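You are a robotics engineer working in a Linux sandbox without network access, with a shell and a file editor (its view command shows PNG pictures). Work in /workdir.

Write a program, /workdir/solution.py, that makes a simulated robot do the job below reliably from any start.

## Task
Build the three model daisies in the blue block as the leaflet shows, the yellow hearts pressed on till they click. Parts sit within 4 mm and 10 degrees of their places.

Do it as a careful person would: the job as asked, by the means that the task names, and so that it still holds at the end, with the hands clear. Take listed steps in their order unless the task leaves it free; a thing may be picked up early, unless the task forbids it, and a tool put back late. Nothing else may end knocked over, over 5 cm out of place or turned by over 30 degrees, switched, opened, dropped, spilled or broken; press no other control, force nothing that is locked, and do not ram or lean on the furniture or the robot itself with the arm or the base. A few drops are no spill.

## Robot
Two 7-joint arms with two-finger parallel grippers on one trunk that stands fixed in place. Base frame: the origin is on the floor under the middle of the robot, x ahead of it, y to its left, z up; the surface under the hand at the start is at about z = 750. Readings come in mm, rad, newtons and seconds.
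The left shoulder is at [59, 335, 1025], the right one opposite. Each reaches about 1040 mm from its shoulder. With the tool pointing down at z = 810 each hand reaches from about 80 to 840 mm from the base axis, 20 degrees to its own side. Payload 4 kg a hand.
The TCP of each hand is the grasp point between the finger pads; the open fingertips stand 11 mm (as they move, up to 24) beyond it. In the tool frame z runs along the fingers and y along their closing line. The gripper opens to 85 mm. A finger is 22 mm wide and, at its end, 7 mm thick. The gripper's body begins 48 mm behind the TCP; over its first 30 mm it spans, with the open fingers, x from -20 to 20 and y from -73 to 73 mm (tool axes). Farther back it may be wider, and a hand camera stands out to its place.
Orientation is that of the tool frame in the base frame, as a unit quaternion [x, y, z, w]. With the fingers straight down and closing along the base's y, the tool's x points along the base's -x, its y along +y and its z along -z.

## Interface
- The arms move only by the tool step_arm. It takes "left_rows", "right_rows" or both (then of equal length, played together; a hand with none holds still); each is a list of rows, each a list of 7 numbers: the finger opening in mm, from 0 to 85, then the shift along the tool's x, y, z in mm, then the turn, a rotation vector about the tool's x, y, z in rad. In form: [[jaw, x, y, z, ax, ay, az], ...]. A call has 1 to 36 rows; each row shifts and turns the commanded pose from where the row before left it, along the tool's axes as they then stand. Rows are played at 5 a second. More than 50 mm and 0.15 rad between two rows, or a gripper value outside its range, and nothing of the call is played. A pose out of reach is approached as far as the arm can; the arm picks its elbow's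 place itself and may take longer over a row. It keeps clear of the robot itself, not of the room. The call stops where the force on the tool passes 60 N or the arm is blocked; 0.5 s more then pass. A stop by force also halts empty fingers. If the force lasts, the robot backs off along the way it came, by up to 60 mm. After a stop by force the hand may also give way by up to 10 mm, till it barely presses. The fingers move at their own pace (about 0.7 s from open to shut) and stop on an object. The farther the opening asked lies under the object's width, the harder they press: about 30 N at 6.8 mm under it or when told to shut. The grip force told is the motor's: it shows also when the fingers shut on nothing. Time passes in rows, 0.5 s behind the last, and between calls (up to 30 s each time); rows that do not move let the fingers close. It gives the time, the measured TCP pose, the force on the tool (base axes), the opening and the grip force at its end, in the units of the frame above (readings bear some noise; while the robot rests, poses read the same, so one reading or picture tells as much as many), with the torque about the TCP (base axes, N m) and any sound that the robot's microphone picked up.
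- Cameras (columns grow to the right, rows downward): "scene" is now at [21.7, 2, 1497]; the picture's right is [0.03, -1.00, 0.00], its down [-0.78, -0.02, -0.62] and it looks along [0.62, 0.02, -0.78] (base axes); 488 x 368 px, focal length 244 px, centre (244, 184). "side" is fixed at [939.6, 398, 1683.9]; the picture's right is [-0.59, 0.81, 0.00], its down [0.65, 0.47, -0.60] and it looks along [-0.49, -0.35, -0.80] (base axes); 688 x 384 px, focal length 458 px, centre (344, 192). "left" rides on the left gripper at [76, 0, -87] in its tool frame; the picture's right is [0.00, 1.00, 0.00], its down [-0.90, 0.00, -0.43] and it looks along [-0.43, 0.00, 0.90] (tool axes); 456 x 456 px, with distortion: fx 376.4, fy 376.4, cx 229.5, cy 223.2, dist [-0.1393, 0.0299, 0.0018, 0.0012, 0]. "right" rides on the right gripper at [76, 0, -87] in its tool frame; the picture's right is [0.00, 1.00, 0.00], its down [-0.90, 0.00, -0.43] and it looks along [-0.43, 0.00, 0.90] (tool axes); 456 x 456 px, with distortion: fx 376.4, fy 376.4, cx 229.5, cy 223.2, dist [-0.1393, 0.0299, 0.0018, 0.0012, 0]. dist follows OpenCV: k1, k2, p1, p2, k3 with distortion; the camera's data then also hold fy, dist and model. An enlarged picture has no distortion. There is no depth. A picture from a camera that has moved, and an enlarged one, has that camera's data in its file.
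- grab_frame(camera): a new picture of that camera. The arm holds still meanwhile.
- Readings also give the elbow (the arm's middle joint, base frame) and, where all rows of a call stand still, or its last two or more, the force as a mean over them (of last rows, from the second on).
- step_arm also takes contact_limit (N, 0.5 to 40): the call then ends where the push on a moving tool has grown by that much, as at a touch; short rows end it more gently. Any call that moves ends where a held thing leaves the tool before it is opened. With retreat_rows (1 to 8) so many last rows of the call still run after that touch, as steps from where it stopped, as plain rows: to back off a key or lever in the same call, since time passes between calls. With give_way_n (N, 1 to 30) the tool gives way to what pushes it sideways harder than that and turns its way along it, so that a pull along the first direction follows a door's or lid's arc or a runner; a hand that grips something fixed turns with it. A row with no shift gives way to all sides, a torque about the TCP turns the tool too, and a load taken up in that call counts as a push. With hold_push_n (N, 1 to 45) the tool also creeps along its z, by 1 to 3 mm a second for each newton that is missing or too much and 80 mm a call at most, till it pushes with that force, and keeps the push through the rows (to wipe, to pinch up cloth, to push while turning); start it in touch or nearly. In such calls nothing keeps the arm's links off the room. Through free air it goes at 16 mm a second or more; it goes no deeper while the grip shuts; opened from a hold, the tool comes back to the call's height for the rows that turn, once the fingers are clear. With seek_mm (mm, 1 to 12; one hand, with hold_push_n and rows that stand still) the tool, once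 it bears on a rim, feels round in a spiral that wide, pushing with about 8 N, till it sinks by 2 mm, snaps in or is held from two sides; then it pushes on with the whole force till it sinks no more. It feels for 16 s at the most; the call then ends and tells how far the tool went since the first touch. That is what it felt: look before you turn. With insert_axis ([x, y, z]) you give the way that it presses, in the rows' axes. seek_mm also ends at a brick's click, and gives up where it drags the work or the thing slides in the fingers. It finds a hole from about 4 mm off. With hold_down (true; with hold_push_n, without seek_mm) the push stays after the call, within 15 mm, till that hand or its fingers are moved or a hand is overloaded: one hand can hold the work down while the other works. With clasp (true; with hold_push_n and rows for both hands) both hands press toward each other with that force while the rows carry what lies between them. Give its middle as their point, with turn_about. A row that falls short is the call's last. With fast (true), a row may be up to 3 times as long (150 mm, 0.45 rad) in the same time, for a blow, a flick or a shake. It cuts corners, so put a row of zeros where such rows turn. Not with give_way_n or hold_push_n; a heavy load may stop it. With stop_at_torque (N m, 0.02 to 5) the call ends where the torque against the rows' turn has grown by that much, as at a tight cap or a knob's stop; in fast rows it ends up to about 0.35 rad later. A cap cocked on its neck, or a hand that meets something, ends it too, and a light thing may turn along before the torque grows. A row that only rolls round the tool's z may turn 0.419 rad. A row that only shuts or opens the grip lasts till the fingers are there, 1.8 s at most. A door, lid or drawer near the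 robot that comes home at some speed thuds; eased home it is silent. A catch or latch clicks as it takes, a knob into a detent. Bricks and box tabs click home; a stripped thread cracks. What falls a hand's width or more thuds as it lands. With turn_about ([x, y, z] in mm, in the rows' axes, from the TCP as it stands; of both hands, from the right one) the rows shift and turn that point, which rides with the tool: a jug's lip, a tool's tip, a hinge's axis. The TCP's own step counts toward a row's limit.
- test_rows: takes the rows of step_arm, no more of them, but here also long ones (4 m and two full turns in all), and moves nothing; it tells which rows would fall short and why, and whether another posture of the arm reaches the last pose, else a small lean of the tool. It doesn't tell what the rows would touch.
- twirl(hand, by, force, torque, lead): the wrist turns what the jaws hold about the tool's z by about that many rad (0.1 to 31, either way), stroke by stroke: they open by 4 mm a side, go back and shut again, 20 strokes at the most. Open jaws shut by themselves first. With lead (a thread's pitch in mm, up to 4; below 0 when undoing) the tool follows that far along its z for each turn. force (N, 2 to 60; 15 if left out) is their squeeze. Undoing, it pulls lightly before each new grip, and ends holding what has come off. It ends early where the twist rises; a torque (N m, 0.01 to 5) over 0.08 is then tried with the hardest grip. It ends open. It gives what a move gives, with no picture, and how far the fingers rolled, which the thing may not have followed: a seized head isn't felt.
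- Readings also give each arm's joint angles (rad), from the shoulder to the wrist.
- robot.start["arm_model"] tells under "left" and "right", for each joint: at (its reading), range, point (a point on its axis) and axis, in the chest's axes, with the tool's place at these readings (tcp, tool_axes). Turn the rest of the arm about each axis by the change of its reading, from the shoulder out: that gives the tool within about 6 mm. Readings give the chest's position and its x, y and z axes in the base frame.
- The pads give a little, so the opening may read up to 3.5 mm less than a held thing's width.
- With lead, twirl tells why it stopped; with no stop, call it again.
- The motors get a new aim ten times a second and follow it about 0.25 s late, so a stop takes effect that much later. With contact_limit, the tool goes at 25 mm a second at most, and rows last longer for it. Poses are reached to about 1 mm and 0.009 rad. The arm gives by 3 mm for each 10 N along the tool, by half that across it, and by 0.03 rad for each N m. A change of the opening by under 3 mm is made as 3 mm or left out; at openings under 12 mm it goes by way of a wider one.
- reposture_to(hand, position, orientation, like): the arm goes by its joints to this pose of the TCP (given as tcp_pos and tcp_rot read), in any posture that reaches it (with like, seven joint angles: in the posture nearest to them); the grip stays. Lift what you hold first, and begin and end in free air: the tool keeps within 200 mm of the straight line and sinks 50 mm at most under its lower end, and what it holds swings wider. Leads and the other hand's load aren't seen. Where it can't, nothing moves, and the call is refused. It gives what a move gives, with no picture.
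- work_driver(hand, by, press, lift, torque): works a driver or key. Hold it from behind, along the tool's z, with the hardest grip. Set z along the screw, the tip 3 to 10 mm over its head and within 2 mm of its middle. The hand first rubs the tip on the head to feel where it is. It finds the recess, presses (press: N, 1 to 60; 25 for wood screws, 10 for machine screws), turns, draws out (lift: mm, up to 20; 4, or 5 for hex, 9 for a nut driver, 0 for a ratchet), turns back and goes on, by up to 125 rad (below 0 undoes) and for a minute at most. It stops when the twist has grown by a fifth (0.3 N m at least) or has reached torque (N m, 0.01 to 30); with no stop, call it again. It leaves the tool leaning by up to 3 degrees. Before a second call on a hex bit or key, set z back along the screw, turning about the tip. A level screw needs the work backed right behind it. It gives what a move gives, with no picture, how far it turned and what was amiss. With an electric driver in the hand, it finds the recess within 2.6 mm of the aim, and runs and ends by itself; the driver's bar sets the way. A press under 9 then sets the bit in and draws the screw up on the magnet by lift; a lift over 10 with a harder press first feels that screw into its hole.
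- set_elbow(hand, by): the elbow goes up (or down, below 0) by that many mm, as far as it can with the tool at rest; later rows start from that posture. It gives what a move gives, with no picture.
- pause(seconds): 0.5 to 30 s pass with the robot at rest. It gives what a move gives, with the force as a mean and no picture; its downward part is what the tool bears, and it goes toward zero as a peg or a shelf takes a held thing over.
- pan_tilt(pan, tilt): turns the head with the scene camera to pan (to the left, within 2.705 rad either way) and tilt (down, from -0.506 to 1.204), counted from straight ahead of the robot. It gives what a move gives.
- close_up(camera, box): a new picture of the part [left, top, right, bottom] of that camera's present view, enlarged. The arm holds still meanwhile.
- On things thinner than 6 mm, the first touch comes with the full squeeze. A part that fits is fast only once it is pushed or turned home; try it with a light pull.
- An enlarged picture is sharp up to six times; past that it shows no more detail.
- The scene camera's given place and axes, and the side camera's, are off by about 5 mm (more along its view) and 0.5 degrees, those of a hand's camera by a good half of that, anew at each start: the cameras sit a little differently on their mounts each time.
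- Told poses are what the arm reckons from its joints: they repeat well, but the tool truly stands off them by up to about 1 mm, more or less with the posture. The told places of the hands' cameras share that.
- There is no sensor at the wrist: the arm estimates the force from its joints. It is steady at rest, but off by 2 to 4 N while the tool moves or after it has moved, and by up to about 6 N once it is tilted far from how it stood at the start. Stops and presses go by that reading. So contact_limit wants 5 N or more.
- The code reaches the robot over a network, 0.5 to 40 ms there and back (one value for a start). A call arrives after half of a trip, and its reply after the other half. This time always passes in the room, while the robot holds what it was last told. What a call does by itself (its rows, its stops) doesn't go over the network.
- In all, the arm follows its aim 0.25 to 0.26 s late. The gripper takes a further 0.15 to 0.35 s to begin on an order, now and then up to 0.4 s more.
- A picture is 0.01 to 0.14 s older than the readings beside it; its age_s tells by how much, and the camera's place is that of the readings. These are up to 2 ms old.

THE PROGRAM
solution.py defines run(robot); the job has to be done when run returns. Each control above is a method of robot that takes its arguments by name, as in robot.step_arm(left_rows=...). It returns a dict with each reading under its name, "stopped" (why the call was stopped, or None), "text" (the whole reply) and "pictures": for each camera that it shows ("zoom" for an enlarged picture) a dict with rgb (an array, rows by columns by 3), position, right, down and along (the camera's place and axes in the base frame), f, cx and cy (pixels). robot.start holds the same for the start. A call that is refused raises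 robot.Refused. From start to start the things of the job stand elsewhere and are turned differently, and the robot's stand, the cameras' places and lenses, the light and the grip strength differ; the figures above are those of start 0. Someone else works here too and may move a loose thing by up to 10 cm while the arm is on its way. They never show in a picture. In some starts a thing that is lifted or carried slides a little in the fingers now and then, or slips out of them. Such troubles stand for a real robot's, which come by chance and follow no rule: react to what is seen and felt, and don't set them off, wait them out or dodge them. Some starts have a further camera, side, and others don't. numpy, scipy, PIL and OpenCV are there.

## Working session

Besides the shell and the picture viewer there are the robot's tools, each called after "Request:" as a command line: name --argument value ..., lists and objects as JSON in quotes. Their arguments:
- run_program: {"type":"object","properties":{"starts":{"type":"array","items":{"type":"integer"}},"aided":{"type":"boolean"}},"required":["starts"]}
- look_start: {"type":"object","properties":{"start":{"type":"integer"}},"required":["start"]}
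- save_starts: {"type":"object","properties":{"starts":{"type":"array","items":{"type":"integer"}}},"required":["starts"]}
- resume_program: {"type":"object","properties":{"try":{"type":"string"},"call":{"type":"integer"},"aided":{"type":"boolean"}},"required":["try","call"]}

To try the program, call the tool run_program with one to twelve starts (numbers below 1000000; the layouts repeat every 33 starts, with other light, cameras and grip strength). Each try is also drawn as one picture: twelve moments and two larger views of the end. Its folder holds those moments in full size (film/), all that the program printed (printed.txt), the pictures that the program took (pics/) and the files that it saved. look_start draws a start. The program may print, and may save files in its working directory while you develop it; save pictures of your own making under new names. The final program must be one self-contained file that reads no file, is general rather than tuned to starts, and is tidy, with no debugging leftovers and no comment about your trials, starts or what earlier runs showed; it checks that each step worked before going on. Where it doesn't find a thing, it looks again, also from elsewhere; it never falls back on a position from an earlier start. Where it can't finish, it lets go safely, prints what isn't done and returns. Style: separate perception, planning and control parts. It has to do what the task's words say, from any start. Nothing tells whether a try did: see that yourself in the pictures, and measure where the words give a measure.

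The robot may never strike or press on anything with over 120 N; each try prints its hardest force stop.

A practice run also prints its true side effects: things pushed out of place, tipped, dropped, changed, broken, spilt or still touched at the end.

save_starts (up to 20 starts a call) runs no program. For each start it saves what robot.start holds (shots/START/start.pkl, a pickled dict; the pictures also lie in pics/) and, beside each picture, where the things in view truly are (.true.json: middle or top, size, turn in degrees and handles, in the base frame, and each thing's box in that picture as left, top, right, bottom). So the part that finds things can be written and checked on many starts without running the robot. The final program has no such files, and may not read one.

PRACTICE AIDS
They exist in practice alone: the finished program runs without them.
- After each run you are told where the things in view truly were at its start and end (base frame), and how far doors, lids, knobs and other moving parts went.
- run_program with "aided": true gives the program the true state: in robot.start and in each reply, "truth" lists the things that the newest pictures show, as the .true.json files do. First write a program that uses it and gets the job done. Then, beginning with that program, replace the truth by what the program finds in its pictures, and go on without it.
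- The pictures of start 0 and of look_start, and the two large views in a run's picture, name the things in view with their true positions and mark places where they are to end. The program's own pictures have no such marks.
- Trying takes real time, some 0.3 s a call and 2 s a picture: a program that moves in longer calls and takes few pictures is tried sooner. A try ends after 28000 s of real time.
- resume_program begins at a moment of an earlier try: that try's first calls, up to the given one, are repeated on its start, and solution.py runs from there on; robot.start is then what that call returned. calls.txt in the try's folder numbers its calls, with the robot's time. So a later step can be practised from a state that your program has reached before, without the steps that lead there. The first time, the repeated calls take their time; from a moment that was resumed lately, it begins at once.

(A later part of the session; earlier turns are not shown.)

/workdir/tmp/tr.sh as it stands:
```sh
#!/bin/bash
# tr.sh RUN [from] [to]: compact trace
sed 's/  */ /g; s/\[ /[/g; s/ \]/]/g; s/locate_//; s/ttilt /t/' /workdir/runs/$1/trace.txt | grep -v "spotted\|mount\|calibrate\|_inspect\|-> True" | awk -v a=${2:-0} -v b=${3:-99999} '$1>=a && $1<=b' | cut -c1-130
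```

Request:
run_program --starts '[1,2,5,7,11,13,17,18]' --aided true

```text
start 1: the program ran to its end; ended at 1371 s after 679 calls; force stops 0; side effects: none; picture: runs/027_start1/film.png
truly, at the start (base frame, mm): stoneware flower block middle [645.0, 20.0, 779.0], turned -90.0 degrees; short daisy stem middle [454.0, -13.0, 778.0], turned 0.0 degrees; daisy leaf pair middle [531.0, 324.0, 769.0], turned 176.0 degrees; daisy calyx middle [574.0, 173.0, 768.0], turned 57.0 degrees; daisy petal ring middle [445.0, -185.0, 768.0], turned 66.0 degrees; tall daisy stem middle [544.0, 22.0, 778.0], turned 0.0 degrees; daisy leaf pair middle [477.0, 143.0, 769.0], turned 83.0 degrees; daisy calyx middle [591.0, 233.0, 768.0], turned -64.0 degrees; daisy petal ring middle [560.0, -165.0, 768.0], turned -90.0 degrees; medium daisy stem middle [499.0, 4.0, 778.0], turned 0.0 degrees; daisy leaf pair middle [649.0, 354.0, 769.0], turned -170.0 degrees; daisy calyx middle [656.0, 236.0, 768.0], turned 77.0 degrees; daisy petal ring middle [726.0, -242.0, 768.0], turned 171.0 degrees; daisy heart middle [575.0, -279.0, 770.0], turned -128.0 degrees; daisy heart middle [429.0, -304.0, 770.0], turned -120.0 degrees; daisy heart middle [478.0, -304.0, 770.0], turned -87.0 degrees
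truly, at the end (base frame, mm): stoneware flower block middle [645.0, 20.0, 779.0], turned -90.0 degrees; short daisy stem middle [645.0, 100.0, 839.0], turned 29.0 degrees; daisy leaf pair middle [644.0, 100.0, 835.0], turned -90.0 degrees; daisy calyx middle [644.0, 20.0, 959.0], turned 56.0 degrees; daisy petal ring middle [644.0, 20.0, 970.0], turned 170.0 degrees; tall daisy stem middle [645.0, 20.0, 874.0], turned 0.0 degrees; daisy leaf pair middle [644.0, 20.0, 905.0], turned -89.0 degrees; daisy calyx middle [645.0, -60.0, 924.0], turned -157.0 degrees; daisy petal ring middle [645.0, -60.0, 935.0], turned 1.0 degrees; medium daisy stem middle [645.0, -60.0, 856.0], turned -45.0 degrees; daisy leaf pair middle [645.0, -60.0, 870.0], turned 90.0 degrees; daisy calyx middle [645.0, 100.0, 889.0], turned 6.0 degrees; daisy petal ring middle [645.0, 100.0, 900.0], turned 94.0 degrees; daisy heart middle [645.0, 100.0, 906.0], turned -144.0 degrees; daisy heart middle [645.0, 20.0, 976.0], turned 68.0 degrees; daisy heart middle [645.0, -60.0, 941.0], turned 107.0 degrees
Trying again: the left hand stopped in row 6 (left hand): the held thing left the tool; the commanded pose is now the measured one
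All three daisies are built.

start 2: the program ran to its end; ended at 1263 s after 626 calls; force stops 0; side effects: none; picture: runs/027_start2/film.png
truly, at the start (base frame, mm): stoneware flower block middle [452.0, -87.0, 779.0], turned 88.0 degrees; short daisy stem middle [254.0, -63.0, 778.0], turned 0.0 degrees; daisy leaf pair middle [457.0, 173.0, 769.0], turned -11.0 degrees; daisy calyx middle [351.0, 150.0, 768.0], turned 70.0 degrees; daisy petal ring middle [269.0, -379.0, 768.0], turned -90.0 degrees; tall daisy stem middle [344.0, -28.0, 778.0], turned 0.0 degrees; daisy leaf pair middle [226.0, 212.0, 769.0], turned -81.0 degrees; daisy calyx middle [310.0, 103.0, 768.0], turned 43.0 degrees; daisy petal ring middle [214.0, -251.0, 768.0], turned 164.0 degrees; medium daisy stem middle [299.0, -46.0, 778.0], turned 0.0 degrees; daisy leaf pair middle [436.0, 296.0, 769.0], turned 140.0 degrees; daisy calyx middle [262.0, 72.0, 768.0], turned 163.0 degrees; daisy petal ring middle [473.0, -299.0, 768.0], turned 9.0 degrees; daisy heart middle [331.0, -316.0, 770.0], turned -11.0 degrees; daisy heart middle [192.0, -361.0, 758.0], turned 107.0 degrees; daisy heart middle [298.0, -249.0, 770.0], turned -157.0 degrees
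truly, at the end (base frame, mm): stoneware flower block middle [452.0, -87.0, 779.0], turned 88.0 degrees; short daisy stem middle [455.0, -7.0, 839.0], turned 70.0 degrees; daisy leaf pair middle [449.0, -167.0, 870.0], turned 88.0 degrees; daisy calyx middle [456.0, -7.0, 889.0], turned -68.0 degrees; daisy petal ring middle [452.0, -87.0, 970.0], turned 76.0 degrees; tall daisy stem middle [452.0, -87.0, 874.0], turned 12.0 degrees; daisy leaf pair middle [453.0, -86.0, 905.0], turned -92.0 degrees; daisy calyx middle [449.0, -167.0, 924.0], turned -144.0 degrees; daisy petal ring middle [456.0, -7.0, 900.0], turned -25.0 degrees; medium daisy stem middle [449.0, -167.0, 856.0], turned 43.0 degrees; daisy leaf pair middle [456.0, -7.0, 835.0], turned -94.0 degrees; daisy calyx middle [452.0, -87.0, 959.0], turned -100.0 degrees; daisy petal ring middle [449.0, -166.0, 935.0], turned -7.0 degrees; daisy heart middle [455.0, -7.0, 906.0], turned 22.0 degrees; daisy heart middle [452.0, -87.0, 976.0], turned 7.0 degrees; daisy heart middle [449.0, -167.0, 941.0], turned 125.0 degrees
All three daisies are built.

start 5: the program ran to its end; ended at 1337 s after 681 calls; force stops 0; side effects: none; picture: runs/027_start5/film.png
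truly, at the start (base frame, mm): stoneware flower block middle [595.0, 20.0, 779.0], turned -90.0 degrees; short daisy stem middle [404.0, -14.0, 778.0], turned 0.0 degrees; daisy leaf pair middle [449.0, 302.0, 769.0], turned -75.0 degrees; daisy calyx middle [513.0, 203.0, 768.0], turned 116.0 degrees; daisy petal ring middle [383.0, -188.0, 768.0], turned -173.0 degrees; tall daisy stem middle [494.0, 22.0, 778.0], turned 0.0 degrees; daisy leaf pair middle [626.0, 248.0, 769.0], turned -104.0 degrees; daisy calyx middle [344.0, 347.0, 755.0], turned -123.0 degrees; daisy petal ring middle [525.0, -340.0, 765.0], turned -134.0 degrees; medium daisy stem middle [449.0, 4.0, 778.0], turned 0.0 degrees; daisy leaf pair middle [434.0, 166.0, 769.0], turned 138.0 degrees; daisy calyx middle [522.0, 322.0, 768.0], turned 75.0 degrees; daisy petal ring middle [605.0, -165.0, 768.0], turned -90.0 degrees; daisy heart middle [390.0, -254.0, 770.0], turned 149.0 degrees; daisy heart middle [444.0, -317.0, 770.0], turned -115.0 degrees; daisy heart middle [568.0, -232.0, 770.0], turned 14.0 degrees
truly, at the end (base frame, mm): stoneware flower block middle [595.0, 20.0, 779.0], turned -90.0 degrees; short daisy stem middle [595.0, 100.0, 839.0], turned 44.0 degrees; daisy leaf pair middle [596.0, 19.0, 905.0], turned -89.0 degrees; daisy calyx middle [596.0, 20.0, 959.0], turned 21.0 degrees; daisy petal ring middle [595.0, -60.0, 935.0], turned -37.0 degrees; tall daisy stem middle [595.0, 20.0, 874.0], turned 30.0 degrees; daisy leaf pair middle [595.0, 100.0, 835.0], turned 90.0 degrees; daisy calyx middle [595.0, 100.0, 889.0], turned 37.0 degrees; daisy petal ring middle [596.0, 20.0, 970.0], turned -45.0 degrees; medium daisy stem middle [595.0, -60.0, 856.0],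 turned 58.0 degrees; daisy leaf pair middle [595.0, -59.0, 870.0], turned 89.0 degrees; daisy calyx middle [595.0, -59.0, 924.0], turned 0.0 degrees; daisy petal ring middle [595.0, 100.0, 900.0], turned 176.0 degrees; daisy heart middle [596.0, 20.0, 976.0], turned -155.0 degrees; daisy heart middle [595.0, -60.0, 941.0], turned -122.0 degrees; daisy heart middle [595.0, 100.0, 906.0], turned -38.0 degrees
Trying again: the leaf pair isn't where it was
Trying again: the left hand stopped in row 4 (left hand): the held thing left the tool; the commanded pose is now the measured one
All three daisies are built.

start 7: the program ran to its end; ended at 1141 s after 586 calls; force stops 0; side effects: none; picture: runs/027_start7/film.png
truly, at the start (base frame, mm): stoneware flower block middle [485.0, 59.0, 779.0], turned -80.0 degrees; short daisy stem middle [304.0, -13.0, 778.0], turned 0.0 degrees; daisy leaf pair middle [340.0, 151.0, 769.0], turned -133.0 degrees; daisy calyx middle [322.0, 443.0, 755.0], turned -17.0 degrees; daisy petal ring middle [266.0, -153.0, 768.0], turned 139.0 degrees; tall daisy stem middle [394.0, 22.0, 778.0], turned 0.0 degrees; daisy leaf pair middle [424.0, 404.0, 762.0], turned 74.0 degrees; daisy calyx middle [300.0, 264.0, 768.0], turned -90.0 degrees; daisy petal ring middle [263.0, -283.0, 768.0], turned -180.0 degrees; medium daisy stem middle [349.0, 4.0, 778.0], turned 0.0 degrees; daisy leaf pair middle [512.0, 232.0, 769.0], turned 119.0 degrees; daisy calyx middle [519.0, 356.0, 768.0], turned -55.0 degrees; daisy petal ring middle [562.0, -295.0, 768.0], turned 52.0 degrees; daisy heart middle [432.0, -126.0, 770.0], turned -42.0 degrees; daisy heart middle [359.0, -236.0, 770.0], turned 47.0 degrees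; daisy heart middle [457.0, -192.0, 770.0], turned -85.0 degrees
truly, at the end (base frame, mm): stoneware flower block middle [485.0, 59.0, 779.0], turned -80.0 degrees; short daisy stem middle [471.0, 138.0, 839.0], turned 99.0 degrees; daisy leaf pair middle [485.0, 60.0, 905.0], turned -80.0 degrees; daisy calyx middle [472.0, 138.0, 889.0], turned -60.0 degrees; daisy petal ring middle [498.0, -20.0, 935.0], turned -56.0 degrees; tall daisy stem middle [485.0, 59.0, 874.0], turned 35.0 degrees; daisy leaf pair middle [498.0, -20.0, 870.0], turned 99.0 degrees; daisy calyx middle [485.0, 60.0, 959.0], turned 51.0 degrees; daisy petal ring middle [485.0, 60.0, 970.0], turned -40.0 degrees; medium daisy stem middle [498.0, -20.0, 856.0], turned 69.0 degrees; daisy leaf pair middle [471.0, 138.0, 835.0], turned -81.0 degrees; daisy calyx middle [498.0, -20.0, 924.0], turned -142.0 degrees; daisy petal ring middle [471.0, 138.0, 900.0], turned -67.0 degrees; daisy heart middle [485.0, 59.0, 976.0], turned -115.0 degrees; daisy heart middle [498.0, -20.0, 941.0], turned -150.0 degrees; daisy heart middle [471.0, 138.0, 906.0], turned 161.0 degrees
Trying again: the calyx isn't where it was
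All three daisies are built.

start 11: the program ran to its end; ended at 1214 s after 640 calls; force stops 0; side effects: none; picture: runs/027_start11/film.png
truly, at the start (base frame, mm): stoneware flower block middle [488.0, 107.0, 779.0], turned 79.0 degrees; short daisy stem middle [304.0, 87.0, 778.0], turned 0.0 degrees; daisy leaf pair middle [329.0, 313.0, 769.0], turned -72.0 degrees; daisy calyx middle [603.0, 484.0, 755.0], turned -53.0 degrees; daisy petal ring middle [263.0, -48.0, 768.0], turned 85.0 degrees; tall daisy stem middle [394.0, 122.0, 778.0], turned 0.0 degrees; daisy leaf pair middle [351.0, 430.0, 769.0], turned -64.0 degrees; daisy calyx middle [521.0, 285.0, 768.0], turned 6.0 degrees; daisy petal ring middle [394.0, -209.0, 768.0], turned 89.0 degrees; medium daisy stem middle [349.0, 104.0, 778.0], turned 0.0 degrees; daisy leaf pair middle [273.0, 434.0, 769.0], turned -22.0 degrees; daisy calyx middle [284.0, 296.0, 768.0], turned 149.0 degrees; daisy petal ring middle [491.0, -243.0, 765.0], turned -15.0 degrees; daisy heart middle [257.0, -175.0, 770.0], turned -5.0 degrees; daisy heart middle [365.0, -151.0, 770.0], turned -11.0 degrees; daisy heart middle [424.0, -110.0, 770.0], turned -10.0 degrees
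truly, at the end (base frame, mm): stoneware flower block middle [488.0, 107.0, 779.0], turned 79.0 degrees; short daisy stem middle [503.0, 186.0, 839.0], turned 114.0 degrees; daisy leaf pair middle [488.0, 107.0, 905.0], turned -101.0 degrees; daisy calyx middle [503.0, 186.0, 889.0], turned -149.0 degrees; daisy petal ring middle [473.0, 29.0, 935.0], turned -39.0 degrees; tall daisy stem middle [488.0, 107.0, 874.0], turned -11.0 degrees; daisy leaf pair middle [473.0, 29.0, 870.0], turned -101.0 degrees; daisy calyx middle [473.0, 29.0, 924.0], turned 103.0 degrees; daisy petal ring middle [503.0, 186.0, 900.0], turned 180.0 degrees; medium daisy stem middle [473.0, 29.0, 856.0], turned 66.0 degrees; daisy leaf pair middle [503.0, 186.0, 835.0], turned 80.0 degrees; daisy calyx middle [488.0, 107.0, 959.0], turned 9.0 degrees; daisy petal ring middle [488.0, 107.0, 970.0], turned 77.0 degrees; daisy heart middle [487.0, 107.0, 976.0], turned -140.0 degrees; daisy heart middle [473.0, 29.0, 941.0], turned -56.0 degrees; daisy heart middle [503.0, 186.0, 906.0], turned 61.0 degrees
Trying again: the fingers missed the petal ring
Trying again: the petal ring isn't in the left hand
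All three daisies are built.

start 13: the program ran to its end; ended at 1407 s after 738 calls; force stops 0; side effects: none; picture: runs/027_start13/film.png
truly, at the start (base frame, mm): stoneware flower block middle [545.0, 70.0, 779.0], turned -90.0 degrees; short daisy stem middle [354.0, 37.0, 778.0], turned 0.0 degrees; daisy leaf pair middle [367.0, 411.0, 769.0], turned 40.0 degrees; daisy calyx middle [330.0, 300.0, 768.0], turned 146.0 degrees; daisy petal ring middle [330.0, -139.0, 768.0], turned 14.0 degrees; tall daisy stem middle [444.0, 72.0, 778.0], turned 0.0 degrees; daisy leaf pair middle [411.0, 294.0, 769.0], turned 177.0 degrees; daisy calyx middle [321.0, 246.0, 768.0], turned 159.0 degrees; daisy petal ring middle [424.0, -90.0, 768.0], turned -50.0 degrees; medium daisy stem middle [399.0, 54.0, 778.0], turned 0.0 degrees; daisy leaf pair middle [375.0, 172.0, 769.0], turned -13.0 degrees; daisy calyx middle [438.0, 208.0, 768.0], turned -17.0 degrees; daisy petal ring middle [591.0, -261.0, 768.0], turned -135.0 degrees; daisy heart middle [340.0, -204.0, 770.0], turned 118.0 degrees; daisy heart middle [475.0, -313.0, 758.0], turned 20.0 degrees; daisy heart middle [339.0, -251.0, 770.0], turned -72.0 degrees
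truly, at the end (base frame, mm): stoneware flower block middle [545.0, 70.0, 779.0], turned -90.0 degrees; short daisy stem middle [545.0, 150.0, 839.0], turned 44.0 degrees; daisy leaf pair middle [546.0, 150.0, 835.0], turned 90.0 degrees; daisy calyx middle [545.0, 70.0, 959.0], turned 9.0 degrees; daisy petal ring middle [545.0, -10.0, 935.0], turned 172.0 degrees; tall daisy stem middle [545.0, 70.0, 874.0], turned 31.0 degrees; daisy leaf pair middle [545.0, 69.0, 905.0], turned -89.0 degrees; daisy calyx middle [545.0, -9.0, 924.0], turned -39.0 degrees; daisy petal ring middle [545.0, 150.0, 900.0], turned 158.0 degrees; medium daisy stem middle [545.0, -10.0, 856.0], turned 15.0 degrees; daisy leaf pair middle [545.0, -10.0, 870.0], turned -90.0 degrees; daisy calyx middle [545.0, 150.0, 889.0], turned 23.0 degrees; daisy petal ring middle [545.0, 69.0, 970.0], turned -48.0 degrees; daisy heart middle [545.0, -10.0, 941.0], turned 29.0 degrees; daisy heart middle [545.0, 69.0, 976.0], turned -38.0 degrees; daisy heart middle [545.0, 150.0, 906.0], turned -30.0 degrees
Trying again: the petal ring isn't in the left hand
Trying again: the fingers missed the petal ring
Trying again: something is in the way to the petal ring
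All three daisies are built.

start 17: the program ran to its end; ended at 1174 s after 732 calls; force stops 0; side effects: none; picture: runs/027_start17/film.png
truly, at the start (base frame, mm): stoneware flower block middle [600.0, 101.0, 779.0], turned 93.0 degrees; short daisy stem middle [404.0, 87.0, 778.0], turned 0.0 degrees; daisy leaf pair middle [509.0, 406.0, 769.0], turned -128.0 degrees; daisy calyx middle [376.0, 210.0, 768.0], turned -4.0 degrees; daisy petal ring middle [387.0, -90.0, 768.0], turned 58.0 degrees; tall daisy stem middle [494.0, 122.0, 778.0], turned 0.0 degrees; daisy leaf pair middle [529.0, 483.0, 757.0], turned 170.0 degrees; daisy calyx middle [364.0, 388.0, 768.0], turned -6.0 degrees; daisy petal ring middle [491.0, -228.0, 768.0], turned 74.0 degrees; medium daisy stem middle [449.0, 104.0, 778.0], turned 0.0 degrees; daisy leaf pair middle [414.0, 307.0, 769.0], turned 73.0 degrees; daisy calyx middle [637.0, 455.0, 768.0], turned -164.0 degrees; daisy petal ring middle [679.0, -140.0, 768.0], turned 73.0 degrees; daisy heart middle [343.0, 22.0, 758.0], turned -154.0 degrees; daisy heart middle [472.0, -9.0, 770.0], turned -177.0 degrees; daisy heart middle [343.0, -20.0, 758.0], turned 165.0 degrees
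truly, at the end (base frame, mm): stoneware flower block middle [600.0, 101.0, 779.0], turned 93.0 degrees; short daisy stem middle [595.0, 181.0, 839.0], turned -40.0 degrees; daisy leaf pair middle [601.0, 21.0, 870.0], turned -87.0 degrees; daisy calyx middle [376.0, 210.0, 768.0], turned -4.0 degrees; daisy petal ring middle [595.0, 182.0, 900.0], turned -70.0 degrees; tall daisy stem middle [598.0, 104.0, 874.0], turned 19.0 degrees; daisy leaf pair middle [529.0, 483.0, 757.0], turned 170.0 degrees; daisy calyx middle [599.0, 21.0, 924.0], turned -153.0 degrees; daisy petal ring middle [491.0, -228.0, 768.0], turned 74.0 degrees; medium daisy stem middle [602.0, 21.0, 856.0], turned 18.0 degrees; daisy leaf pair middle [595.0, 181.0, 835.0], turned 94.0 degrees; daisy calyx middle [595.0, 182.0, 889.0], turned -148.0 degrees; daisy petal ring middle [599.0, 21.0, 935.0], turned 72.0 degrees; daisy heart middle [343.0, 22.0, 758.0], turned -154.0 degrees; daisy heart middle [595.0, 181.0, 906.0], turned -127.0 degrees; daisy heart middle [343.0, -20.0, 758.0], turned 165.0 degrees
Trying again: there is no way to take the leaf pair
Trying again: there is no way to take the leaf pair
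Trying again: there is no way to take the leaf pair
Trying again: there is no way to take the leaf pair
Trying again: there is no way to take the leaf pair
Trying again: there is no way to take the leaf pair
Trying again: there is no way to take the leaf pair
Trying again: there is no way to take the leaf pair
Trying again: there is no way to take the leaf pair
Trying again: there is no way to take the leaf pair
Trying again: there is no way to take the leaf pair
Trying again: there is no way to take the leaf pair
Trying again: the calyx isn't where it was
Trying again: there is no way to take the heart
Trying again: there is no way to take the heart
Trying again: there is no way to take the heart
Trying again: there is no way to take the heart
Trying again: there is no way to take the heart
Trying again: there is no way to take the heart
Trying again: there is no way to take the heart
Trying again: there is no way to take the heart
Trying again: there is no way to take the heart
Trying again: there is no way to take the heart
Trying again: there is no way to take the heart
Trying again: there is no way to take the heart
Not done: the daisy with the tall stem, from the leaf pair on.
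Not done: the daisy with the medium stem, from the heart on.

start 18: the program ran to its end; ended at 1021 s after 610 calls; force stops 0; side effects: none; picture: runs/027_start18/film.png
truly, at the start (base frame, mm): stoneware flower block middle [530.0, 61.0, 779.0], turned -83.0 degrees; short daisy stem middle [354.0, 37.0, 778.0], turned 0.0 degrees; daisy leaf pair middle [311.0, 227.0, 769.0], turned -92.0 degrees; daisy calyx middle [413.0, 212.0, 768.0], turned -118.0 degrees; daisy petal ring middle [327.0, -128.0, 768.0], turned -31.0 degrees; tall daisy stem middle [444.0, 72.0, 778.0], turned 0.0 degrees; daisy leaf pair middle [567.0, 443.0, 757.0], turned 3.0 degrees; daisy calyx middle [592.0, 214.0, 768.0], turned 101.0 degrees; daisy petal ring middle [460.0, -128.0, 768.0], turned -179.0 degrees; medium daisy stem middle [399.0, 54.0, 778.0], turned 0.0 degrees; daisy leaf pair middle [549.0, 348.0, 769.0], turned -69.0 degrees; daisy calyx middle [322.0, 356.0, 768.0], turned 20.0 degrees; daisy petal ring middle [560.0, -151.0, 768.0], turned 67.0 degrees; daisy heart middle [289.0, 0.0, 760.0], turned 85.0 degrees; daisy heart middle [450.0, -275.0, 770.0], turned 166.0 degrees; daisy heart middle [319.0, -240.0, 770.0], turned -176.0 degrees
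truly, at the end (base frame, mm): stoneware flower block middle [530.0, 61.0, 779.0], turned -83.0 degrees; short daisy stem middle [520.0, 141.0, 839.0], turned 96.0 degrees; daisy leaf pair middle [540.0, -18.0, 870.0], turned 95.0 degrees; daisy calyx middle [413.0, 212.0, 768.0], turned -118.0 degrees; daisy petal ring middle [327.0, -128.0, 768.0], turned -31.0 degrees; tall daisy stem middle [528.0, 61.0, 874.0], turned 38.0 degrees; daisy leaf pair middle [567.0, 443.0, 757.0], turned 3.0 degrees; daisy calyx middle [520.0, 140.0, 889.0], turned -136.0 degrees; daisy petal ring middle [540.0, -17.0, 935.0], turned 143.0 degrees; medium daisy stem middle [540.0, -18.0, 856.0], turned 4.0 degrees; daisy leaf pair middle [519.0, 141.0, 835.0], turned -83.0 degrees; daisy calyx middle [540.0, -17.0, 924.0], turned -171.0 degrees; daisy petal ring middle [520.0, 141.0, 900.0], turned -31.0 degrees; daisy heart middle [289.0, 0.0, 760.0], turned 85.0 degrees; daisy heart middle [520.0, 141.0, 906.0], turned -160.0 degrees; daisy heart middle [540.0, -18.0, 941.0], turned -58.0 degrees
Trying again: there is no way to take the leaf pair
Trying again: there is no way to take the leaf pair
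Trying again: there is no way to take the leaf pair
Trying again: there is no way to take the leaf pair
Trying again: there is no way to take the leaf pair
Trying again: there is no way to take the leaf pair
Trying again: there is no way to take the leaf pair
Trying again: there is no way to take the leaf pair
Trying again: there is no way to take the leaf pair
Trying again: there is no way to take the leaf pair
Trying again: there is no way to take the leaf pair
Trying again: there is no way to take the leaf pair
Trying again: the heart isn't where it was
Not done: the daisy with the tall stem, from the leaf pair on.
```

```bash
cd /workdir; cat src/35_grasp.py
```

```text
# ======================================================================================================
# Planning: viewpoints, grips and where a part goes
# ======================================================================================================

OPENING = 15.0          # the jaws open by this much more than a part is wide
HOVER = 38.0            # the last look at a part is from this far over the grip
PAD_SPOTS = grid(span(-10, 10, 1), [0], span(8, 29, 0.75))
AWKWARD = 7.0           # a transfer that costs more is made easier by laying the part down elsewhere first
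GRIP_TILTS = (4, 14, 24, 33, 42, 52, 62, 76, 90, 110, 122, 135, 147,
              -8, -20, -32, -45, -55, -65, -78, -90, -110, -122, -135, -147)


def viewpoints(hand, target, slant, distance, obstacles, yaws=None):
    """Tool poses with a free view of the target, and their yaws: the handiest first."""
    yaws = np.arange(0, 360, 20) if yaws is None else np.asarray(yaws, float)
    poses = np.array([looking_pose(target, yaw, slant, distance) for yaw in yaws])
    postures, ease = hand.kinematics.typical(poses)
    costs = 3 * (1 - ease) + 0.5 * np.abs(postures - hand.joints).sum(1)
    others = obstacles[np.linalg.norm(obstacles[:, :3] - target, axis=1) > 45]
    body = hand.body
    for index in np.argsort(costs):
        pose = poses[index]
        sight = unit(carry(pose, CAMERA_MOUNT[:3, 3]) - target)
        along = np.clip((others[:, :3] - target) @ sight, 0, distance)
        aside = np.linalg.norm(others[:, :3] - target - along[:, None] * sight, axis=1) - others[:, 3]
        if (ease[index] > 0.15 and body.lowest(pose) > BOARD_Z + 35 and body.gap(pose, obstacles) > 15
                and aside[others[:, 2] > target[2] + 15].min(initial=99) > 12
                and forearm_gap(hand.kinematics, postures[index][None], obstacles) > 20):
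            yield pose, yaws[index]


@dataclass
class Destination:
    """Poses in which a part may be let go; it comes down into them by rise."""
    poses: np.ndarray
    rise: float
    hosts: list                                 # what it is meant to touch there
    best_tilt: float = 33.0                     # the hand's camera then looks straight down the hole
    clearance: float = 0.0                      # from this far back the part no longer hides its place
    shunned: np.ndarray = field(default_factory=lambda: np.zeros(3))    # looking this way, it has leaves behind it

    def options(self, load_pose):
        """The poses that suit a part held in this way, and their costs."""
        return self.poses, np.zeros(len(self.poses))

    def aiming_pose(self, placement, load_pose):
        """The tool pose from which the camera sees the place at a slant, beyond the part."""
        forward = heading(azimuth(placement[:3, 0]))
        camera_ahead = forward @ placement[:3, :3] @ (CAMERA_MOUNT - load_pose)[:3, 3]
        back = max(self.clearance, 45.0, camera_ahead + 42) if self.clearance and camera_ahead < 55 else self.clearance
        return moved(placement, self.rise * UP - back * forward)


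def daisy_destination(scene, daisy, shape):
    poses = spun(scene.place(daisy, shape), range(0, 360, 15 if shape.is_round else 180))
    if shape is daisy.stem:
        return Destination(poses, shape.entry + 12, [scene.block], best_tilt=-45.0)
    return Destination(poses, shape.entry + 12, [part for part in daisy.parts if part.shape is not shape],
                       clearance=shape.radius + 14,
                       shunned=scene.block.pose[:3, 0] * {CALYX: 1.7, RING: 1.0}.get(shape, 0.0))


def free_spots(scene, reach):
    """Three bare places on the board for a part that reaches so far from its middle."""
    obstacles = scene.obstacles()
    spots = grid(span(230, 590, 15), span(-330, 330, 15), [BOARD_Z])
    room = np.array([(np.linalg.norm(obstacles[:, :2] - spot[:2], axis=1) - obstacles[:, 3]).min() for spot in spots])
    inside = (BOARD.bounds[1] - np.abs(carry(inverse(scene.board.pose), spots)))[:, :2].min(1)
    spare = np.minimum(room, inside - 10) - reach
    merit = np.minimum(spare, 45) - 0.1 * np.linalg.norm(spots[:, :2] - (420, 0), axis=1)
    chosen = []
    for spot in spots[np.argsort(-np.where(spare > 12, merit, spare - 1000))]:
        if len(chosen) < 3 and all(np.linalg.norm(spot - other) > 70 for other in chosen):
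            chosen.append(spot)
    return chosen


def on_board(shape, rotation, spot):
    """The pose of a part that touches the board with its middle over a spot."""
    lowest = ((shape.points - shape.middle) @ rotation[2]).min()
    return make_pose(rotation, spot - lowest * UP - rotation @ shape.middle)


def settled(part):
    """How a part will come to rest when it is let go on the board: upright, on its side, or else upside down."""
    shape, axis = part.shape, part.pose[:3, 2]
    is_on_side = shape in STEMS or shape in (CALYX, HEART) and shape.topple <= part.tilt < 110
    rest = heading(azimuth(axis)) if is_on_side else UP if part.tilt < shape.topple else -UP
    return Part(shape, on_board(shape, swing(axis, rest) @ part.pose[:3, :3], np.r_[part.middle[:2], BOARD_Z]))


class BareSpots(Destination):
    """Free places on the board to take a part anew. Worth gives the cost of its lying there in some way."""

    def __init__(self, scene, shape, worth=None):
        super().__init__(np.zeros((0, 4, 4)), 25.0, [])
        self.shape, self.spots = shape, free_spots(scene, max(shape.radius, shape.height / 4))
        self.worth, self.known = worth or (lambda part: part.tilt ** 2 / 1000), {}

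    def _leans(self, load_pose):
        """The part's rotations, with their costs, at the best few leans of the hand for each way to come to rest."""
        body, found = Body.of_hand(self.shape.width), collections.defaultdict(list)
        for lean in range(-57, 64, 3):
            tool = make_pose(hand_rotation(0, lean))
            part = Part(self.shape, tool @ load_pose)
            rest, fall = settled(part).tilt, part.lowest + 1.5 - body.lowest(tool)
            if fall < 9:
                cost = abs(part.tilt - rest) / 8 + max(0.0, fall) / 3 + max(0, abs(lean) - 40) / 10
                found[round(rest)].append((cost, lean, part.pose[:3, :3]))
        return [(cost, rotation) for ways in found.values() for cost, _, rotation in sorted(ways)[:4:3]]

    def options(self, load_pose):
        poses, costs = [], []
        for (cost, rotation), yaw, rank in itertools.product(self._leans(load_pose), range(0, 360, 30), range(3)):
            pose = on_board(self.shape, turn(UP, yaw) @ rotation, self.spots[rank])
            part = settled(Part(self.shape, pose))
            is_flat = abs(part.tilt - 90) > 45
            bearing = azimuth(part.pose[:3, 0]) % 180 * (not self.shape.is_round) if is_flat else azimuth(pose[:3, 2])
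            key = (rank, round(part.tilt), round(bearing / 30) % 12)
                self.known[key] = self.worth(part) if is_flat or rank < 2 else np.inf
            poses.append(pose)
            costs.append(cost + 0.7 * rank + self.known[key])
        return np.reshape(poses, (-1, 4, 4)), np.array(costs)


def best_placement(hand, shape, load_pose, destination, scene, carried=None, strict=True):
    """The cost and tool pose of the best way to bring a held part to its destination, or None.

    A plan made before the part is taken is strict, so that it still holds if the part sits a little otherwise.
    """
    holding = Body.of_hand(shape.width, shape, load_pose)
    empty = [Body.of_hand(shape.width + extra) for extra in (0, OPENING)]
    poses, costs = destination.options(load_pose)
    poses = poses @ inverse(load_pose)
    falls = np.array([max(0.0, BOARD_Z + 1.5 - empty[0].lowest(pose)) for pose in poses])
    poses[:, 2, 3] += falls
    usable = (falls < 9) & (poses[:, 2, 2] < -0.4) & (np.abs(poses[:, 2, 1]) < 0.3) & np.isfinite(costs)
    if not usable.any():
        return None
    poses, costs = poses[usable], costs[usable]
    aiming_poses = [destination.aiming_pose(pose, load_pose) for pose in poses]
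    postures, ease = hand.kinematics.typical(np.array([*poses, *aiming_poses]))
    ease = ease.reshape(2, -1).min(0)
    costs = (costs + 3 * (1 - ease) + 0.15 * np.abs(postures[:len(poses), 6])
             + np.cross(UP, poses[:, :3, 1]).dot(destination.shunned) ** 2)
    others = scene.obstacles(without=destination.hosts + [carried])
    hosts = np.vstack([host.balls for host in destination.hosts] + [np.zeros((0, 4))])
    best = None
    for index in np.argsort(costs):
        if ease[index] < (0.12 if strict else 0.03) or (best and best[0] < costs[index]):
            continue
        way = [moved(poses[index], height * UP) for height in span(0, destination.rise, 22)] + [aiming_poses[index]]
        gap = min(body.gap(pose, others) for pose in way for body in (holding, empty[1]))
        if (min(gap - 1.5, *(body.gap(pose, hosts) for pose in way for body in empty)) > (1.5 if strict else -1.0)
                and forearm_gap(hand.kinematics, postures[index][None], others) > 15):
            cost = costs[index] + max(0.0, 20 - gap) / 8
            best = (cost, poses[index]) if best is None or cost < best[0] else best
    return best


def plan_truing(hands, daisy, scene):
    """The hand for setting a daisy right by its heart, the pose of its grip, and the move that it has to make."""
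    stem, leaf, *_, heart = daisy.parts
    change = turned(np.eye(4), turn(UP, -scene.leaf_turn(leaf.pose)) @ swing(stem.pose[:3, 2], UP), daisy.pivot)
    destination = Destination(np.array([change @ heart.pose]), 25.0, daisy.parts[:-1])
    transfer = plan_transfer(hands, heart, destination, scene)
    if transfer is None:
        raise Setback("no hand gets at the heart")
    return transfer, change


def plan_press(hands, daisy, scene):
    """The hand for pressing a daisy's heart, and its pose with the fingertips on the heart's top."""
    heart = daisy.parts[-1]
    destination = Destination(spun(daisy.seat(HEART), range(0, 360, 15)), 25.0, daisy.parts[:-1])
    destination.poses[:, :2, 3] = heart.pose[:2, 3]
    options = []
    for hand, tilt in itertools.product(hands, (0, 12, -12, 24, -24, 36)):
        rotation = hand_rotation(0, tilt)
        tool = make_pose(rotation, HEART.height * UP - rotation @ (-9 * np.sign(tilt), 0, PAD_TIP))
        best = best_placement(hand, HEART, inverse(tool), destination, scene, heart)
        if best:
            options.append((best[0] + abs(tilt) / 10, hand, best[1]))
    if not options:
        raise Setback("no hand gets at the heart")
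    return min(options, key=lambda option: option[0])[1:]


def between_pads(part, band, rotation, floor):
    """The tool pose of this rotation that holds a stretch of the part's axis best, and the length in touch."""
    shape, middle = part.shape, np.mean(band)
    axis, centre = rotation.T @ part.pose[:3, 2], carry(part.pose, middle * UP)
    line = PAD_SPOTS[:, None] + (span(*band, 1) - middle)[:, None] * axis
    margin = np.minimum(PAD_HALF - np.abs(line[..., 0]), PAD_TIP - line[..., 2])
    contact = np.clip(margin / 2, 0, 1).mean(1) * np.ptp(band)
    outer = (shape.width + OPENING) / 2 + 7
    corners = grid((-PAD_HALF, PAD_HALF), (-outer, outer), [PAD_TIP]) - PAD_SPOTS[:, None]
    over_underside = (corners @ axis).min(1) + middle
    over_floor = (corners @ rotation[2]).min(1) + centre[2] - floor
    merit = contact - 0.4 * np.maximum(0, 1.5 - over_underside) + 0.03 * PAD_SPOTS[:, 2] - 0.02 * np.abs(PAD_SPOTS[:, 0])
    index = np.argmax(np.where((over_floor > 1.8) & (over_underside > shape.finger_floor), merit, -99))
    return make_pose(rotation, centre - rotation @ PAD_SPOTS[index]), contact[index]


def way_up(pose):
    """The steepest direction in which the open fingers leave a part without touching it."""
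    return unit(UP - pose[2, 1] * pose[:3, 1])


def grips(part, obstacles, best_tilt):
    """Ways to take a part where it lies: cost, tilt of the hand to the part's axis, tool pose."""
    shape = part.shape
    body = Body.of_hand(shape.width + OPENING)
    support = BOARD_Z if part.lowest > BOARD_Z - 4 else TABLE_Z
    found = []
    for band, tilt, roll in itertools.product(shape.bands, GRIP_TILTS, range(0, 360, 30 if shape.is_round else 180)):
        rotation = part.pose[:3, :3] @ hand_rotation(roll, tilt)
        if abs(rotation[2, 1]) > 0.45 or rotation[2, 2] > -0.48:
            continue
        for floor in support + np.array([0, 2.5, 5, 8, 12]):
            pose, contact = between_pads(part, band, rotation, floor)
            if contact < 3.5 or body.lowest(pose) < support + 0.5:
                break
            gap = min(body.gap(moved(pose, height * way_up(pose)), obstacles) for height in (0, 12, HOVER))
            if gap > 1.5:
                foot = carry(inverse(pose @ CAMERA_MOUNT), part.pose[:3, 3])
                cost = (abs(tilt - best_tilt) / 14 + 5 * (1 - contact / np.ptp(band)) + max(0.0, 8 - gap) / 4
                        + 2.5 * (abs(foot[1]) > 0.54 * foot[2]))
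                found.append((cost, tilt, pose))
                break
    return found


@dataclass
class Transfer:
    """A hand takes a part, with the part at load_pose in the tool's frame."""
    cost: float
    hand: object
    load_pose: np.ndarray


def plan_transfer(hands, part, destination, scene):
    """The best hand and grip for bringing a part to a destination, or None."""
    obstacles = scene.obstacles(without=[part])
    options = grips(part, obstacles, destination.best_tilt)
    if not options:
        return None
    poses = np.array([pose for _, _, pose in options])
    ranked = []
    for hand in hands:
        postures, ease = hand.kinematics.typical(np.array([*poses, *(moved(p, HOVER * UP) for p in poses)]))
        ease = ease.reshape(2, -1).min(0)
        ranked += [(cost + 3 * (1 - e) + 0.15 * abs(posture[6]), hand, tilt, pose, posture)
                   for (cost, tilt, pose), e, posture in zip(options, ease, postures) if e > 0.12]
    best, tried = None, []
    for cost, hand, tilt, pose, posture in sorted(ranked, key=lambda option: option[0]):
        if best and cost > best.cost:
            break
        if tried.count((hand, tilt)) < 2 and forearm_gap(hand.kinematics, posture[None], obstacles) > 15:
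            tried.append((hand, tilt))
            load_pose = inverse(pose) @ part.pose
            placement = best_placement(hand, part.shape, load_pose, destination, scene, part)
            if placement and (best is None or cost + placement[0] < best.cost):
                best = Transfer(cost + placement[0], hand, load_pose)
    return best


def plan_delivery(hands, part, destination, scene):
    """The next transfer of a part and where it ends: at the destination, or at a better place to take it from."""
    direct = plan_transfer(hands, part, destination, scene)
    if part not in scene.loose or direct and direct.cost < AWKWARD:
        return direct, destination
    later = copy.copy(scene)
    later.loose = [other for other in scene.loose if other is not part]

    def worth(resting):
        onward = plan_transfer(hands, resting, destination, later)
        if onward:
            return onward.cost if direct is None or onward.cost < direct.cost - 3 else np.inf
        return 25.0 if direct is None and resting.tilt < part.tilt - 45 else np.inf

    spots = BareSpots(later, part.shape, worth)
    relay = plan_transfer(hands, part, spots, scene)
    return (relay, spots) if relay else (direct, destination)
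```

```bash
cd /workdir && cat src/30_plan.py; for s in 17 18; do tmp/tr.sh 027_start$s | grep -B3 "no way to take" | grep "part s" | awk 'NR%6==1'; done
```

```text
# ======================================================================================================
# Planning: arm postures, clearance, routes
# ======================================================================================================

ROW_SHIFT, ROW_TURN = 45.0, 0.135
HOME_JOINTS = np.array([0.1, 0.45, -0.1, 1.7, 0.05, 1.0, 0.3])       # the arms mirror each other
PARK_JOINTS = np.array([-0.65, 0.12, 0.0, 1.58, 0.0, 1.44, 0.75])
JOINT_LOW = np.array([-2.2, -0.3, -2.4, 0.25, -2.8, 0.15, -2.95])
JOINT_HIGH = np.array([2.2, 1.9, 2.4, 2.48, 2.8, 2.0, 2.95])
JOINT_SLACK = np.array([0.5, 0.3, 0.5, 0.5, 0.5, 0.35, 0.35])


def to_station(pose):
    """A tool pose as position, lean and twist about the vertical: six numbers that interpolate well."""
    lean = swing(-UP, pose[:3, 2])
    twist = np.radians(azimuth((lean.T @ pose[:3, :3] @ TOOL_DOWN)[:, 0]))
    return np.r_[pose[:3, 3], Rotation.from_matrix(lean).as_rotvec()[:2], twist]


def to_poses(stations):
    flat = np.reshape(stations, (-1, 6))
    rotation = Rotation.from_rotvec(np.c_[flat[:, 3:5], np.zeros(len(flat))]) * Rotation.from_rotvec(flat[:, 5:] * UP)
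    poses = np.tile(np.eye(4), (len(flat), 1, 1))
    poses[:, :3, :3] = rotation.as_matrix() @ TOOL_DOWN
    poses[:, :3, 3] = flat[:, :3]
    return poses.reshape(np.shape(stations)[:-1] + (4, 4))


def near_twist(station, twist):
    """The same station, its twist counted so that it lies nearest to the given one."""
    return np.r_[station[:5], twist + (station[5] - twist + np.pi) % (2 * np.pi) - np.pi]


def leg_rows(corners, shift=ROW_SHIFT):
    """How many rows each leg of a route takes, not rounded."""
    legs = np.diff(corners, axis=0)
    return np.maximum(np.linalg.norm(legs[:, :3], axis=1) / shift, np.linalg.norm(legs[:, 3:], axis=1) / ROW_TURN)


def along_route(corners, shift=ROW_SHIFT, share=1.0):
    """Stations one row (or a share of a row) apart, without the first corner."""
    counts = np.maximum(1, np.ceil(leg_rows(corners, shift) / share).astype(int))
    return np.vstack([np.linspace(a, b, n + 1)[1:] for a, b, n in zip(corners, corners[1:], counts)])


def evenly(corners, count):
    marks = np.r_[0, np.cumsum(leg_rows(corners) + 1e-6)]
    return np.column_stack([np.interp(np.linspace(0, marks[-1], count + 1)[1:], marks, c) for c in np.transpose(corners)])


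class Kinematics:
    """Foresees an arm's postures: it follows the tool with the least joint motion."""

    def __init__(self, start, side):
        model = start["arm_model"][side]
        chest = make_pose(np.transpose(start["chest axes"]), start["chest position"])
        self.zero = np.array(model["at"])
        self.points = carry(chest, model["point"])
        self.axes = np.array([unit(chest[:3, :3] @ a) for a in model["axis"]])
        self.tool = chest @ make_pose(np.transpose(model["tool_axes"]), model["tcp"])
        self.skews = np.array([np.cross(np.eye(3), a) for a in self.axes])

    def forward(self, joints):
        """Tool poses, joint places and joint axes for a batch of postures."""
        rotation, shift = np.tile(np.eye(3), (len(joints), 1, 1)), np.zeros((len(joints), 3))
        points, axes = [], []
        for angle, point, axis, skew in zip((joints - self.zero).T, self.points, self.axes, self.skews):
            points.append(rotation @ point + shift)
            axes.append(rotation @ axis)
            angle = angle[:, None, None]
            rotation = rotation @ (np.eye(3) + np.sin(angle) * skew + (1 - np.cos(angle)) * (skew @ skew))
            shift = points[-1] - rotation @ point
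        poses = np.tile(np.eye(4), (len(joints), 1, 1))
        poses[:, :3, :3], poses[:, :3, 3] = rotation, shift
        return poses @ self.tool, np.stack(points, 1), np.stack(axes, 1)

    def _correct(self, joints, goals):
        poses, points, axes = self.forward(joints)
        jacobian = np.concatenate([np.cross(axes, poses[:, None, :3, 3] - points) / 1000, axes], 2).transpose(0, 2, 1)
        twist = 0.5 * np.cross(poses[:, :3, :3], goals[:, :3, :3], axis=1).sum(2)
        error = np.c_[(goals[:, :3, 3] - poses[:, :3, 3]) / 1000, twist]
        gram = jacobian @ jacobian.transpose(0, 2, 1) + 2e-5 * np.eye(6)
        change = (jacobian.transpose(0, 2, 1) @ np.linalg.solve(gram, error[..., None]))[..., 0]
        return joints + np.clip(change, -0.5, 0.5), np.linalg.norm(error, axis=1)

    def follow(self, joints, paths):
        """Postures along a batch of pose sequences, and their ease: 1 is comfortable, under 0 out of reach."""
        joints = np.tile(joints, (len(paths), 1))
        postures, ease = [], []
        for goals in paths.transpose(1, 0, 2, 3):
            for _ in range(3):
                joints, miss = self._correct(joints, goals)
            room = (np.minimum(joints - JOINT_LOW, JOINT_HIGH - joints) / JOINT_SLACK).min(1)
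            postures.append(joints)
            ease.append(np.where(miss < 0.004, np.minimum(room, 1.0), -1.0))
        return np.stack(postures, 1), np.stack(ease, 1)

    def typical(self, poses):
        """The posture and ease that the arm has at each pose when it comes from its home posture."""
        home = to_station(self.forward(HOME_JOINTS[None])[0][0])
        goals = np.array([near_twist(to_station(p), home[5]) for p in poses])
        shares = np.linspace(0, 1, 15)[1:, None]
        postures, ease = self.follow(HOME_JOINTS, to_poses(home + shares * (goals - home)[:, None]))
        return postures[:, -1], ease[:, -1]


def finger_boxes(opening):
    """Both fingers as boxes (low corner, high corner) in the tool frame."""
    inner = opening / 2
    short = max(0.0, 57.5 - np.sqrt(57.5 ** 2 - (inner - 5.5) ** 2) - 1.0)
    boxes = [((-PAD_HALF, inner, PAD_BACK), (PAD_HALF, inner + 7.5, PAD_TIP - short)),
             ((-8.5, inner + 7, PAD_BACK), (8.5, inner + 15, 19 - short)),
             ((-19.5, inner, -30), (19.5, inner + 30, PAD_BACK)),
             ((-19.5, min(inner, 8), -50), (19.5, min(inner + 46, 73), -30))]
    return boxes + [((lo[0], -hi[1], lo[2]), (hi[0], -lo[1], hi[2])) for lo, hi in boxes]


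HAND_BOXES = [((-20, -70, -80), (20, 70, -48)), ((-36, -45, -140), (36, 45, -98)), ((-20, -55, -100), (20, 55, -80)),
              ((-54, -16, -118), (-28, 16, -80)), ((36, -14, -122), (97, 14, -80)),
              ((30, -47, -163), (78, 47, -136)), ((-42, -42, -350), (42, 42, -140))]
BOX_CORNERS = grid((-1, 1), (-1, 1), (-1, 1))


class Body:
    """Boxes that ride with the tool: fingers, hand, wrist and what the fingers hold."""

    def __init__(self, boxes, frames=None):
        low, high = np.array(boxes, float).transpose(1, 0, 2)
        frames = [np.eye(4)] * len(boxes) if frames is None else frames
        self.frames = np.array([f @ make_pose(None, c) for f, c in zip(frames, (low + high) / 2)])
        self.halves = (high - low) / 2
        self.corners = np.vstack([carry(f, BOX_CORNERS * h) for f, h in zip(self.frames, self.halves)])

    @classmethod
    def of_hand(cls, opening, load=None, load_pose=None):
        boxes = finger_boxes(opening) + HAND_BOXES
        if load is None:
            return cls(boxes)
        return cls(boxes + [load.bounds], [np.eye(4)] * len(boxes) + [load_pose])

    def gap(self, pose, balls):
        """The least distance to balls (x, y, z, radius) with the tool at a pose."""
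        local = carry(inverse(pose), balls[:, :3])
        near = np.all((local > self.corners.min(0) - 90) & (local < self.corners.max(0) + 90), axis=1)
        if not near.any():
            return 40.0
        inside = (local[None, near] - self.frames[:, None, :3, 3]) @ self.frames[:, :3, :3]
        beyond = np.abs(inside) - self.halves[:, None]
        distance = np.linalg.norm(np.maximum(beyond, 0), axis=2) + np.minimum(beyond.max(2), 0)
        return min(40.0, (distance - balls[near, 3]).min())

    def lowest(self, pose):
        return (self.corners @ pose[2, :3]).min() + pose[2, 3]


def arm_balls(kinematics, joints):
    """An arm with its hand, as an obstacle for the other arm."""
    poses, points, _ = kinematics.forward(np.array([joints]))
    shoulder, elbow, wrist = points[0][[1, 3, 5]]
    hand = [rod(*carry(poses[0], [a, b]), r) for a, b, r in (
        ((0, 0, 15), (0, 0, -20), 32), ((0, -40, -55), (0, 40, -55), 36), ((0, 0, -100), (0, 0, -310), 55),
        ((70, -25, -150), (70, 25, -150), 30), ((76, 0, -100), (40, 0, -110), 28))]
    return np.vstack([rod(shoulder, elbow, 55), rod(elbow, wrist, 52)] + hand)


def forearm_gap(kinematics, postures, obstacles):
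    """The least distance of the forearm to the obstacles and the board, over some postures."""
    points = kinematics.forward(postures)[1]
    elbow, wrist = points[:, 3], points[:, 5]
    tall = obstacles[obstacles[:, 2] + obstacles[:, 3] > BOARD_Z + 60]
    link = (wrist - elbow)[:, None]
    offset = tall[None, :, :3] - elbow[:, None]
    share = np.clip((offset * link).sum(2) / (link ** 2).sum(2), 0, 1)
    gaps = np.linalg.norm(offset - share[..., None] * link, axis=2) - tall[:, 3]
    return min(gaps.min(), np.minimum(elbow, wrist)[:, 2].min() - BOARD_Z - 50) - 52


def detours(start, goal):
    """Batches of routes between two stations, the plain ones first."""
    yield [[start, goal]]
    arches = []
    for height in max(start[2], goal[2]) + np.array([0, 35, 70, 120, 170, 230]):
        over_start, over_goal = np.r_[start[:2], height, start[3:]], np.r_[goal[:2], height, goal[3:]]
        arches += [[start, over_start, goal], [start, over_goal, goal], [start, over_start, over_goal, goal]]
    yield arches
    random = np.random.default_rng(0)
    for reach in (0.6, 1.0, 1.4):
        batch = []
        for _ in range(70):
            shares = np.sort(random.uniform(-0.15, 1.15, random.integers(1, 4)).clip(0, 1))
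            vias = start + shares[:, None] * (goal - start)
            vias[:, :5] += reach * random.normal(size=(len(shares), 5)) * [60, 60, 30, 0.25, 0.25]
            vias[:, 2] += reach * random.uniform(0, 130)
            batch.append([start, *vias, goal])
        yield batch


def find_route(kinematics, joints, start, goal, body, obstacles):
    """Corners of a free route from one tool pose to another that the arm can follow, or None."""
    floor = min(BOARD_Z + 35, body.lowest(start) - 1, body.lowest(goal) - 1)
    start_gap, goal_gap = body.gap(start, obstacles), body.gap(goal, obstacles)
    first = to_station(start)
    last = near_twist(to_station(goal), first[5])
    ends = [last, last - np.r_[np.zeros(5), np.copysign(2 * np.pi, last[5] - first[5])]]
    present_ease = kinematics.follow(joints, start[None, None])[1][0, 0]
    present_gap = forearm_gap(kinematics, joints[None], obstacles)

    def is_free(route):
        for pose in to_poses(along_route(route, share=0.4)):
            wanted = min(18.0, start_gap - 1 + 0.15 * np.linalg.norm(pose[:3, 3] - start[:3, 3]),
                         goal_gap - 1 + 0.15 * np.linalg.norm(pose[:3, 3] - goal[:3, 3]))
            if body.lowest(pose) < floor or body.gap(pose, obstacles) < wanted:
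                return False
        return True

    for batches in zip(*(detours(first, end) for end in ends)):
        routes = sorted((np.array(r) for batch in batches for r in batch), key=lambda r: leg_rows(r).sum())
        routes = [r for r in routes if abs(r[-1, 5] - first[5]) < 6.0]
        count = int(np.clip(leg_rows(routes[-1]).sum() / 1.5, 4, 45))
        postures, ease = kinematics.follow(joints, to_poses(np.array([evenly(r, count) for r in routes])))
        usable = (ease.min(1) > min(0.0, present_ease - 0.05)) & (ease[:, -1] > 0)
        for index in np.flatnonzero(usable):
            if forearm_gap(kinematics, postures[index], obstacles) > min(10, present_gap - 2) and is_free(routes[index]):
                return routes[index]
    return None


def looking_pose(target, yaw, slant, distance, pitch=11.0):
    """The tool pose whose camera sees the target from a distance, looking toward yaw at a slant from straight down.

    The target is seen pitch degrees over the picture's middle, clear of the fingers.
    """
    rotation = hand_rotation(yaw, 25.5 - slant - pitch)
    sight = np.sin(np.radians(slant)) * heading(yaw) - np.cos(np.radians(slant)) * UP
    return make_pose(rotation, target - distance * sight - rotation @ CAMERA_MOUNT[:3, 3])


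 346.4 part s 0.65 0.91 d [8.6 6.3 -12.] turn 2.4 tilt 0.0 | err [0.7 -0.7 0.] t0 [32]
 443.0 part s 0.70 0.91 d [8.7 6.5 -12.] turn 2.6 tilt 0.0 | err [0.7 -0.6 0.] t0 [38]
 879.5 part s 0.94 0.94 d [4. -2.4 -12.] turn 145.5 tilt 0.0 | err [-1.1 -0.5 0.] t0 [79]
1010.5 part s 0.91 0.94 d [4.5 -2.1 -12.] turn 161.4 tilt 0.0 | err [-0.6 -0.2 0.] t0 [85]
 375.8 part s 0.59 1.01 d [11.7 3.5 -12.] turn 1.3 tilt 0.0 | err [-0.1 0.3 0.] t0 [36]
 473.5 part s 0.75 1.01 d [11.9 3.5 -12.] turn 1.3 tilt 0.0 | err [0.2 0.3 0.] t0 [42]
```

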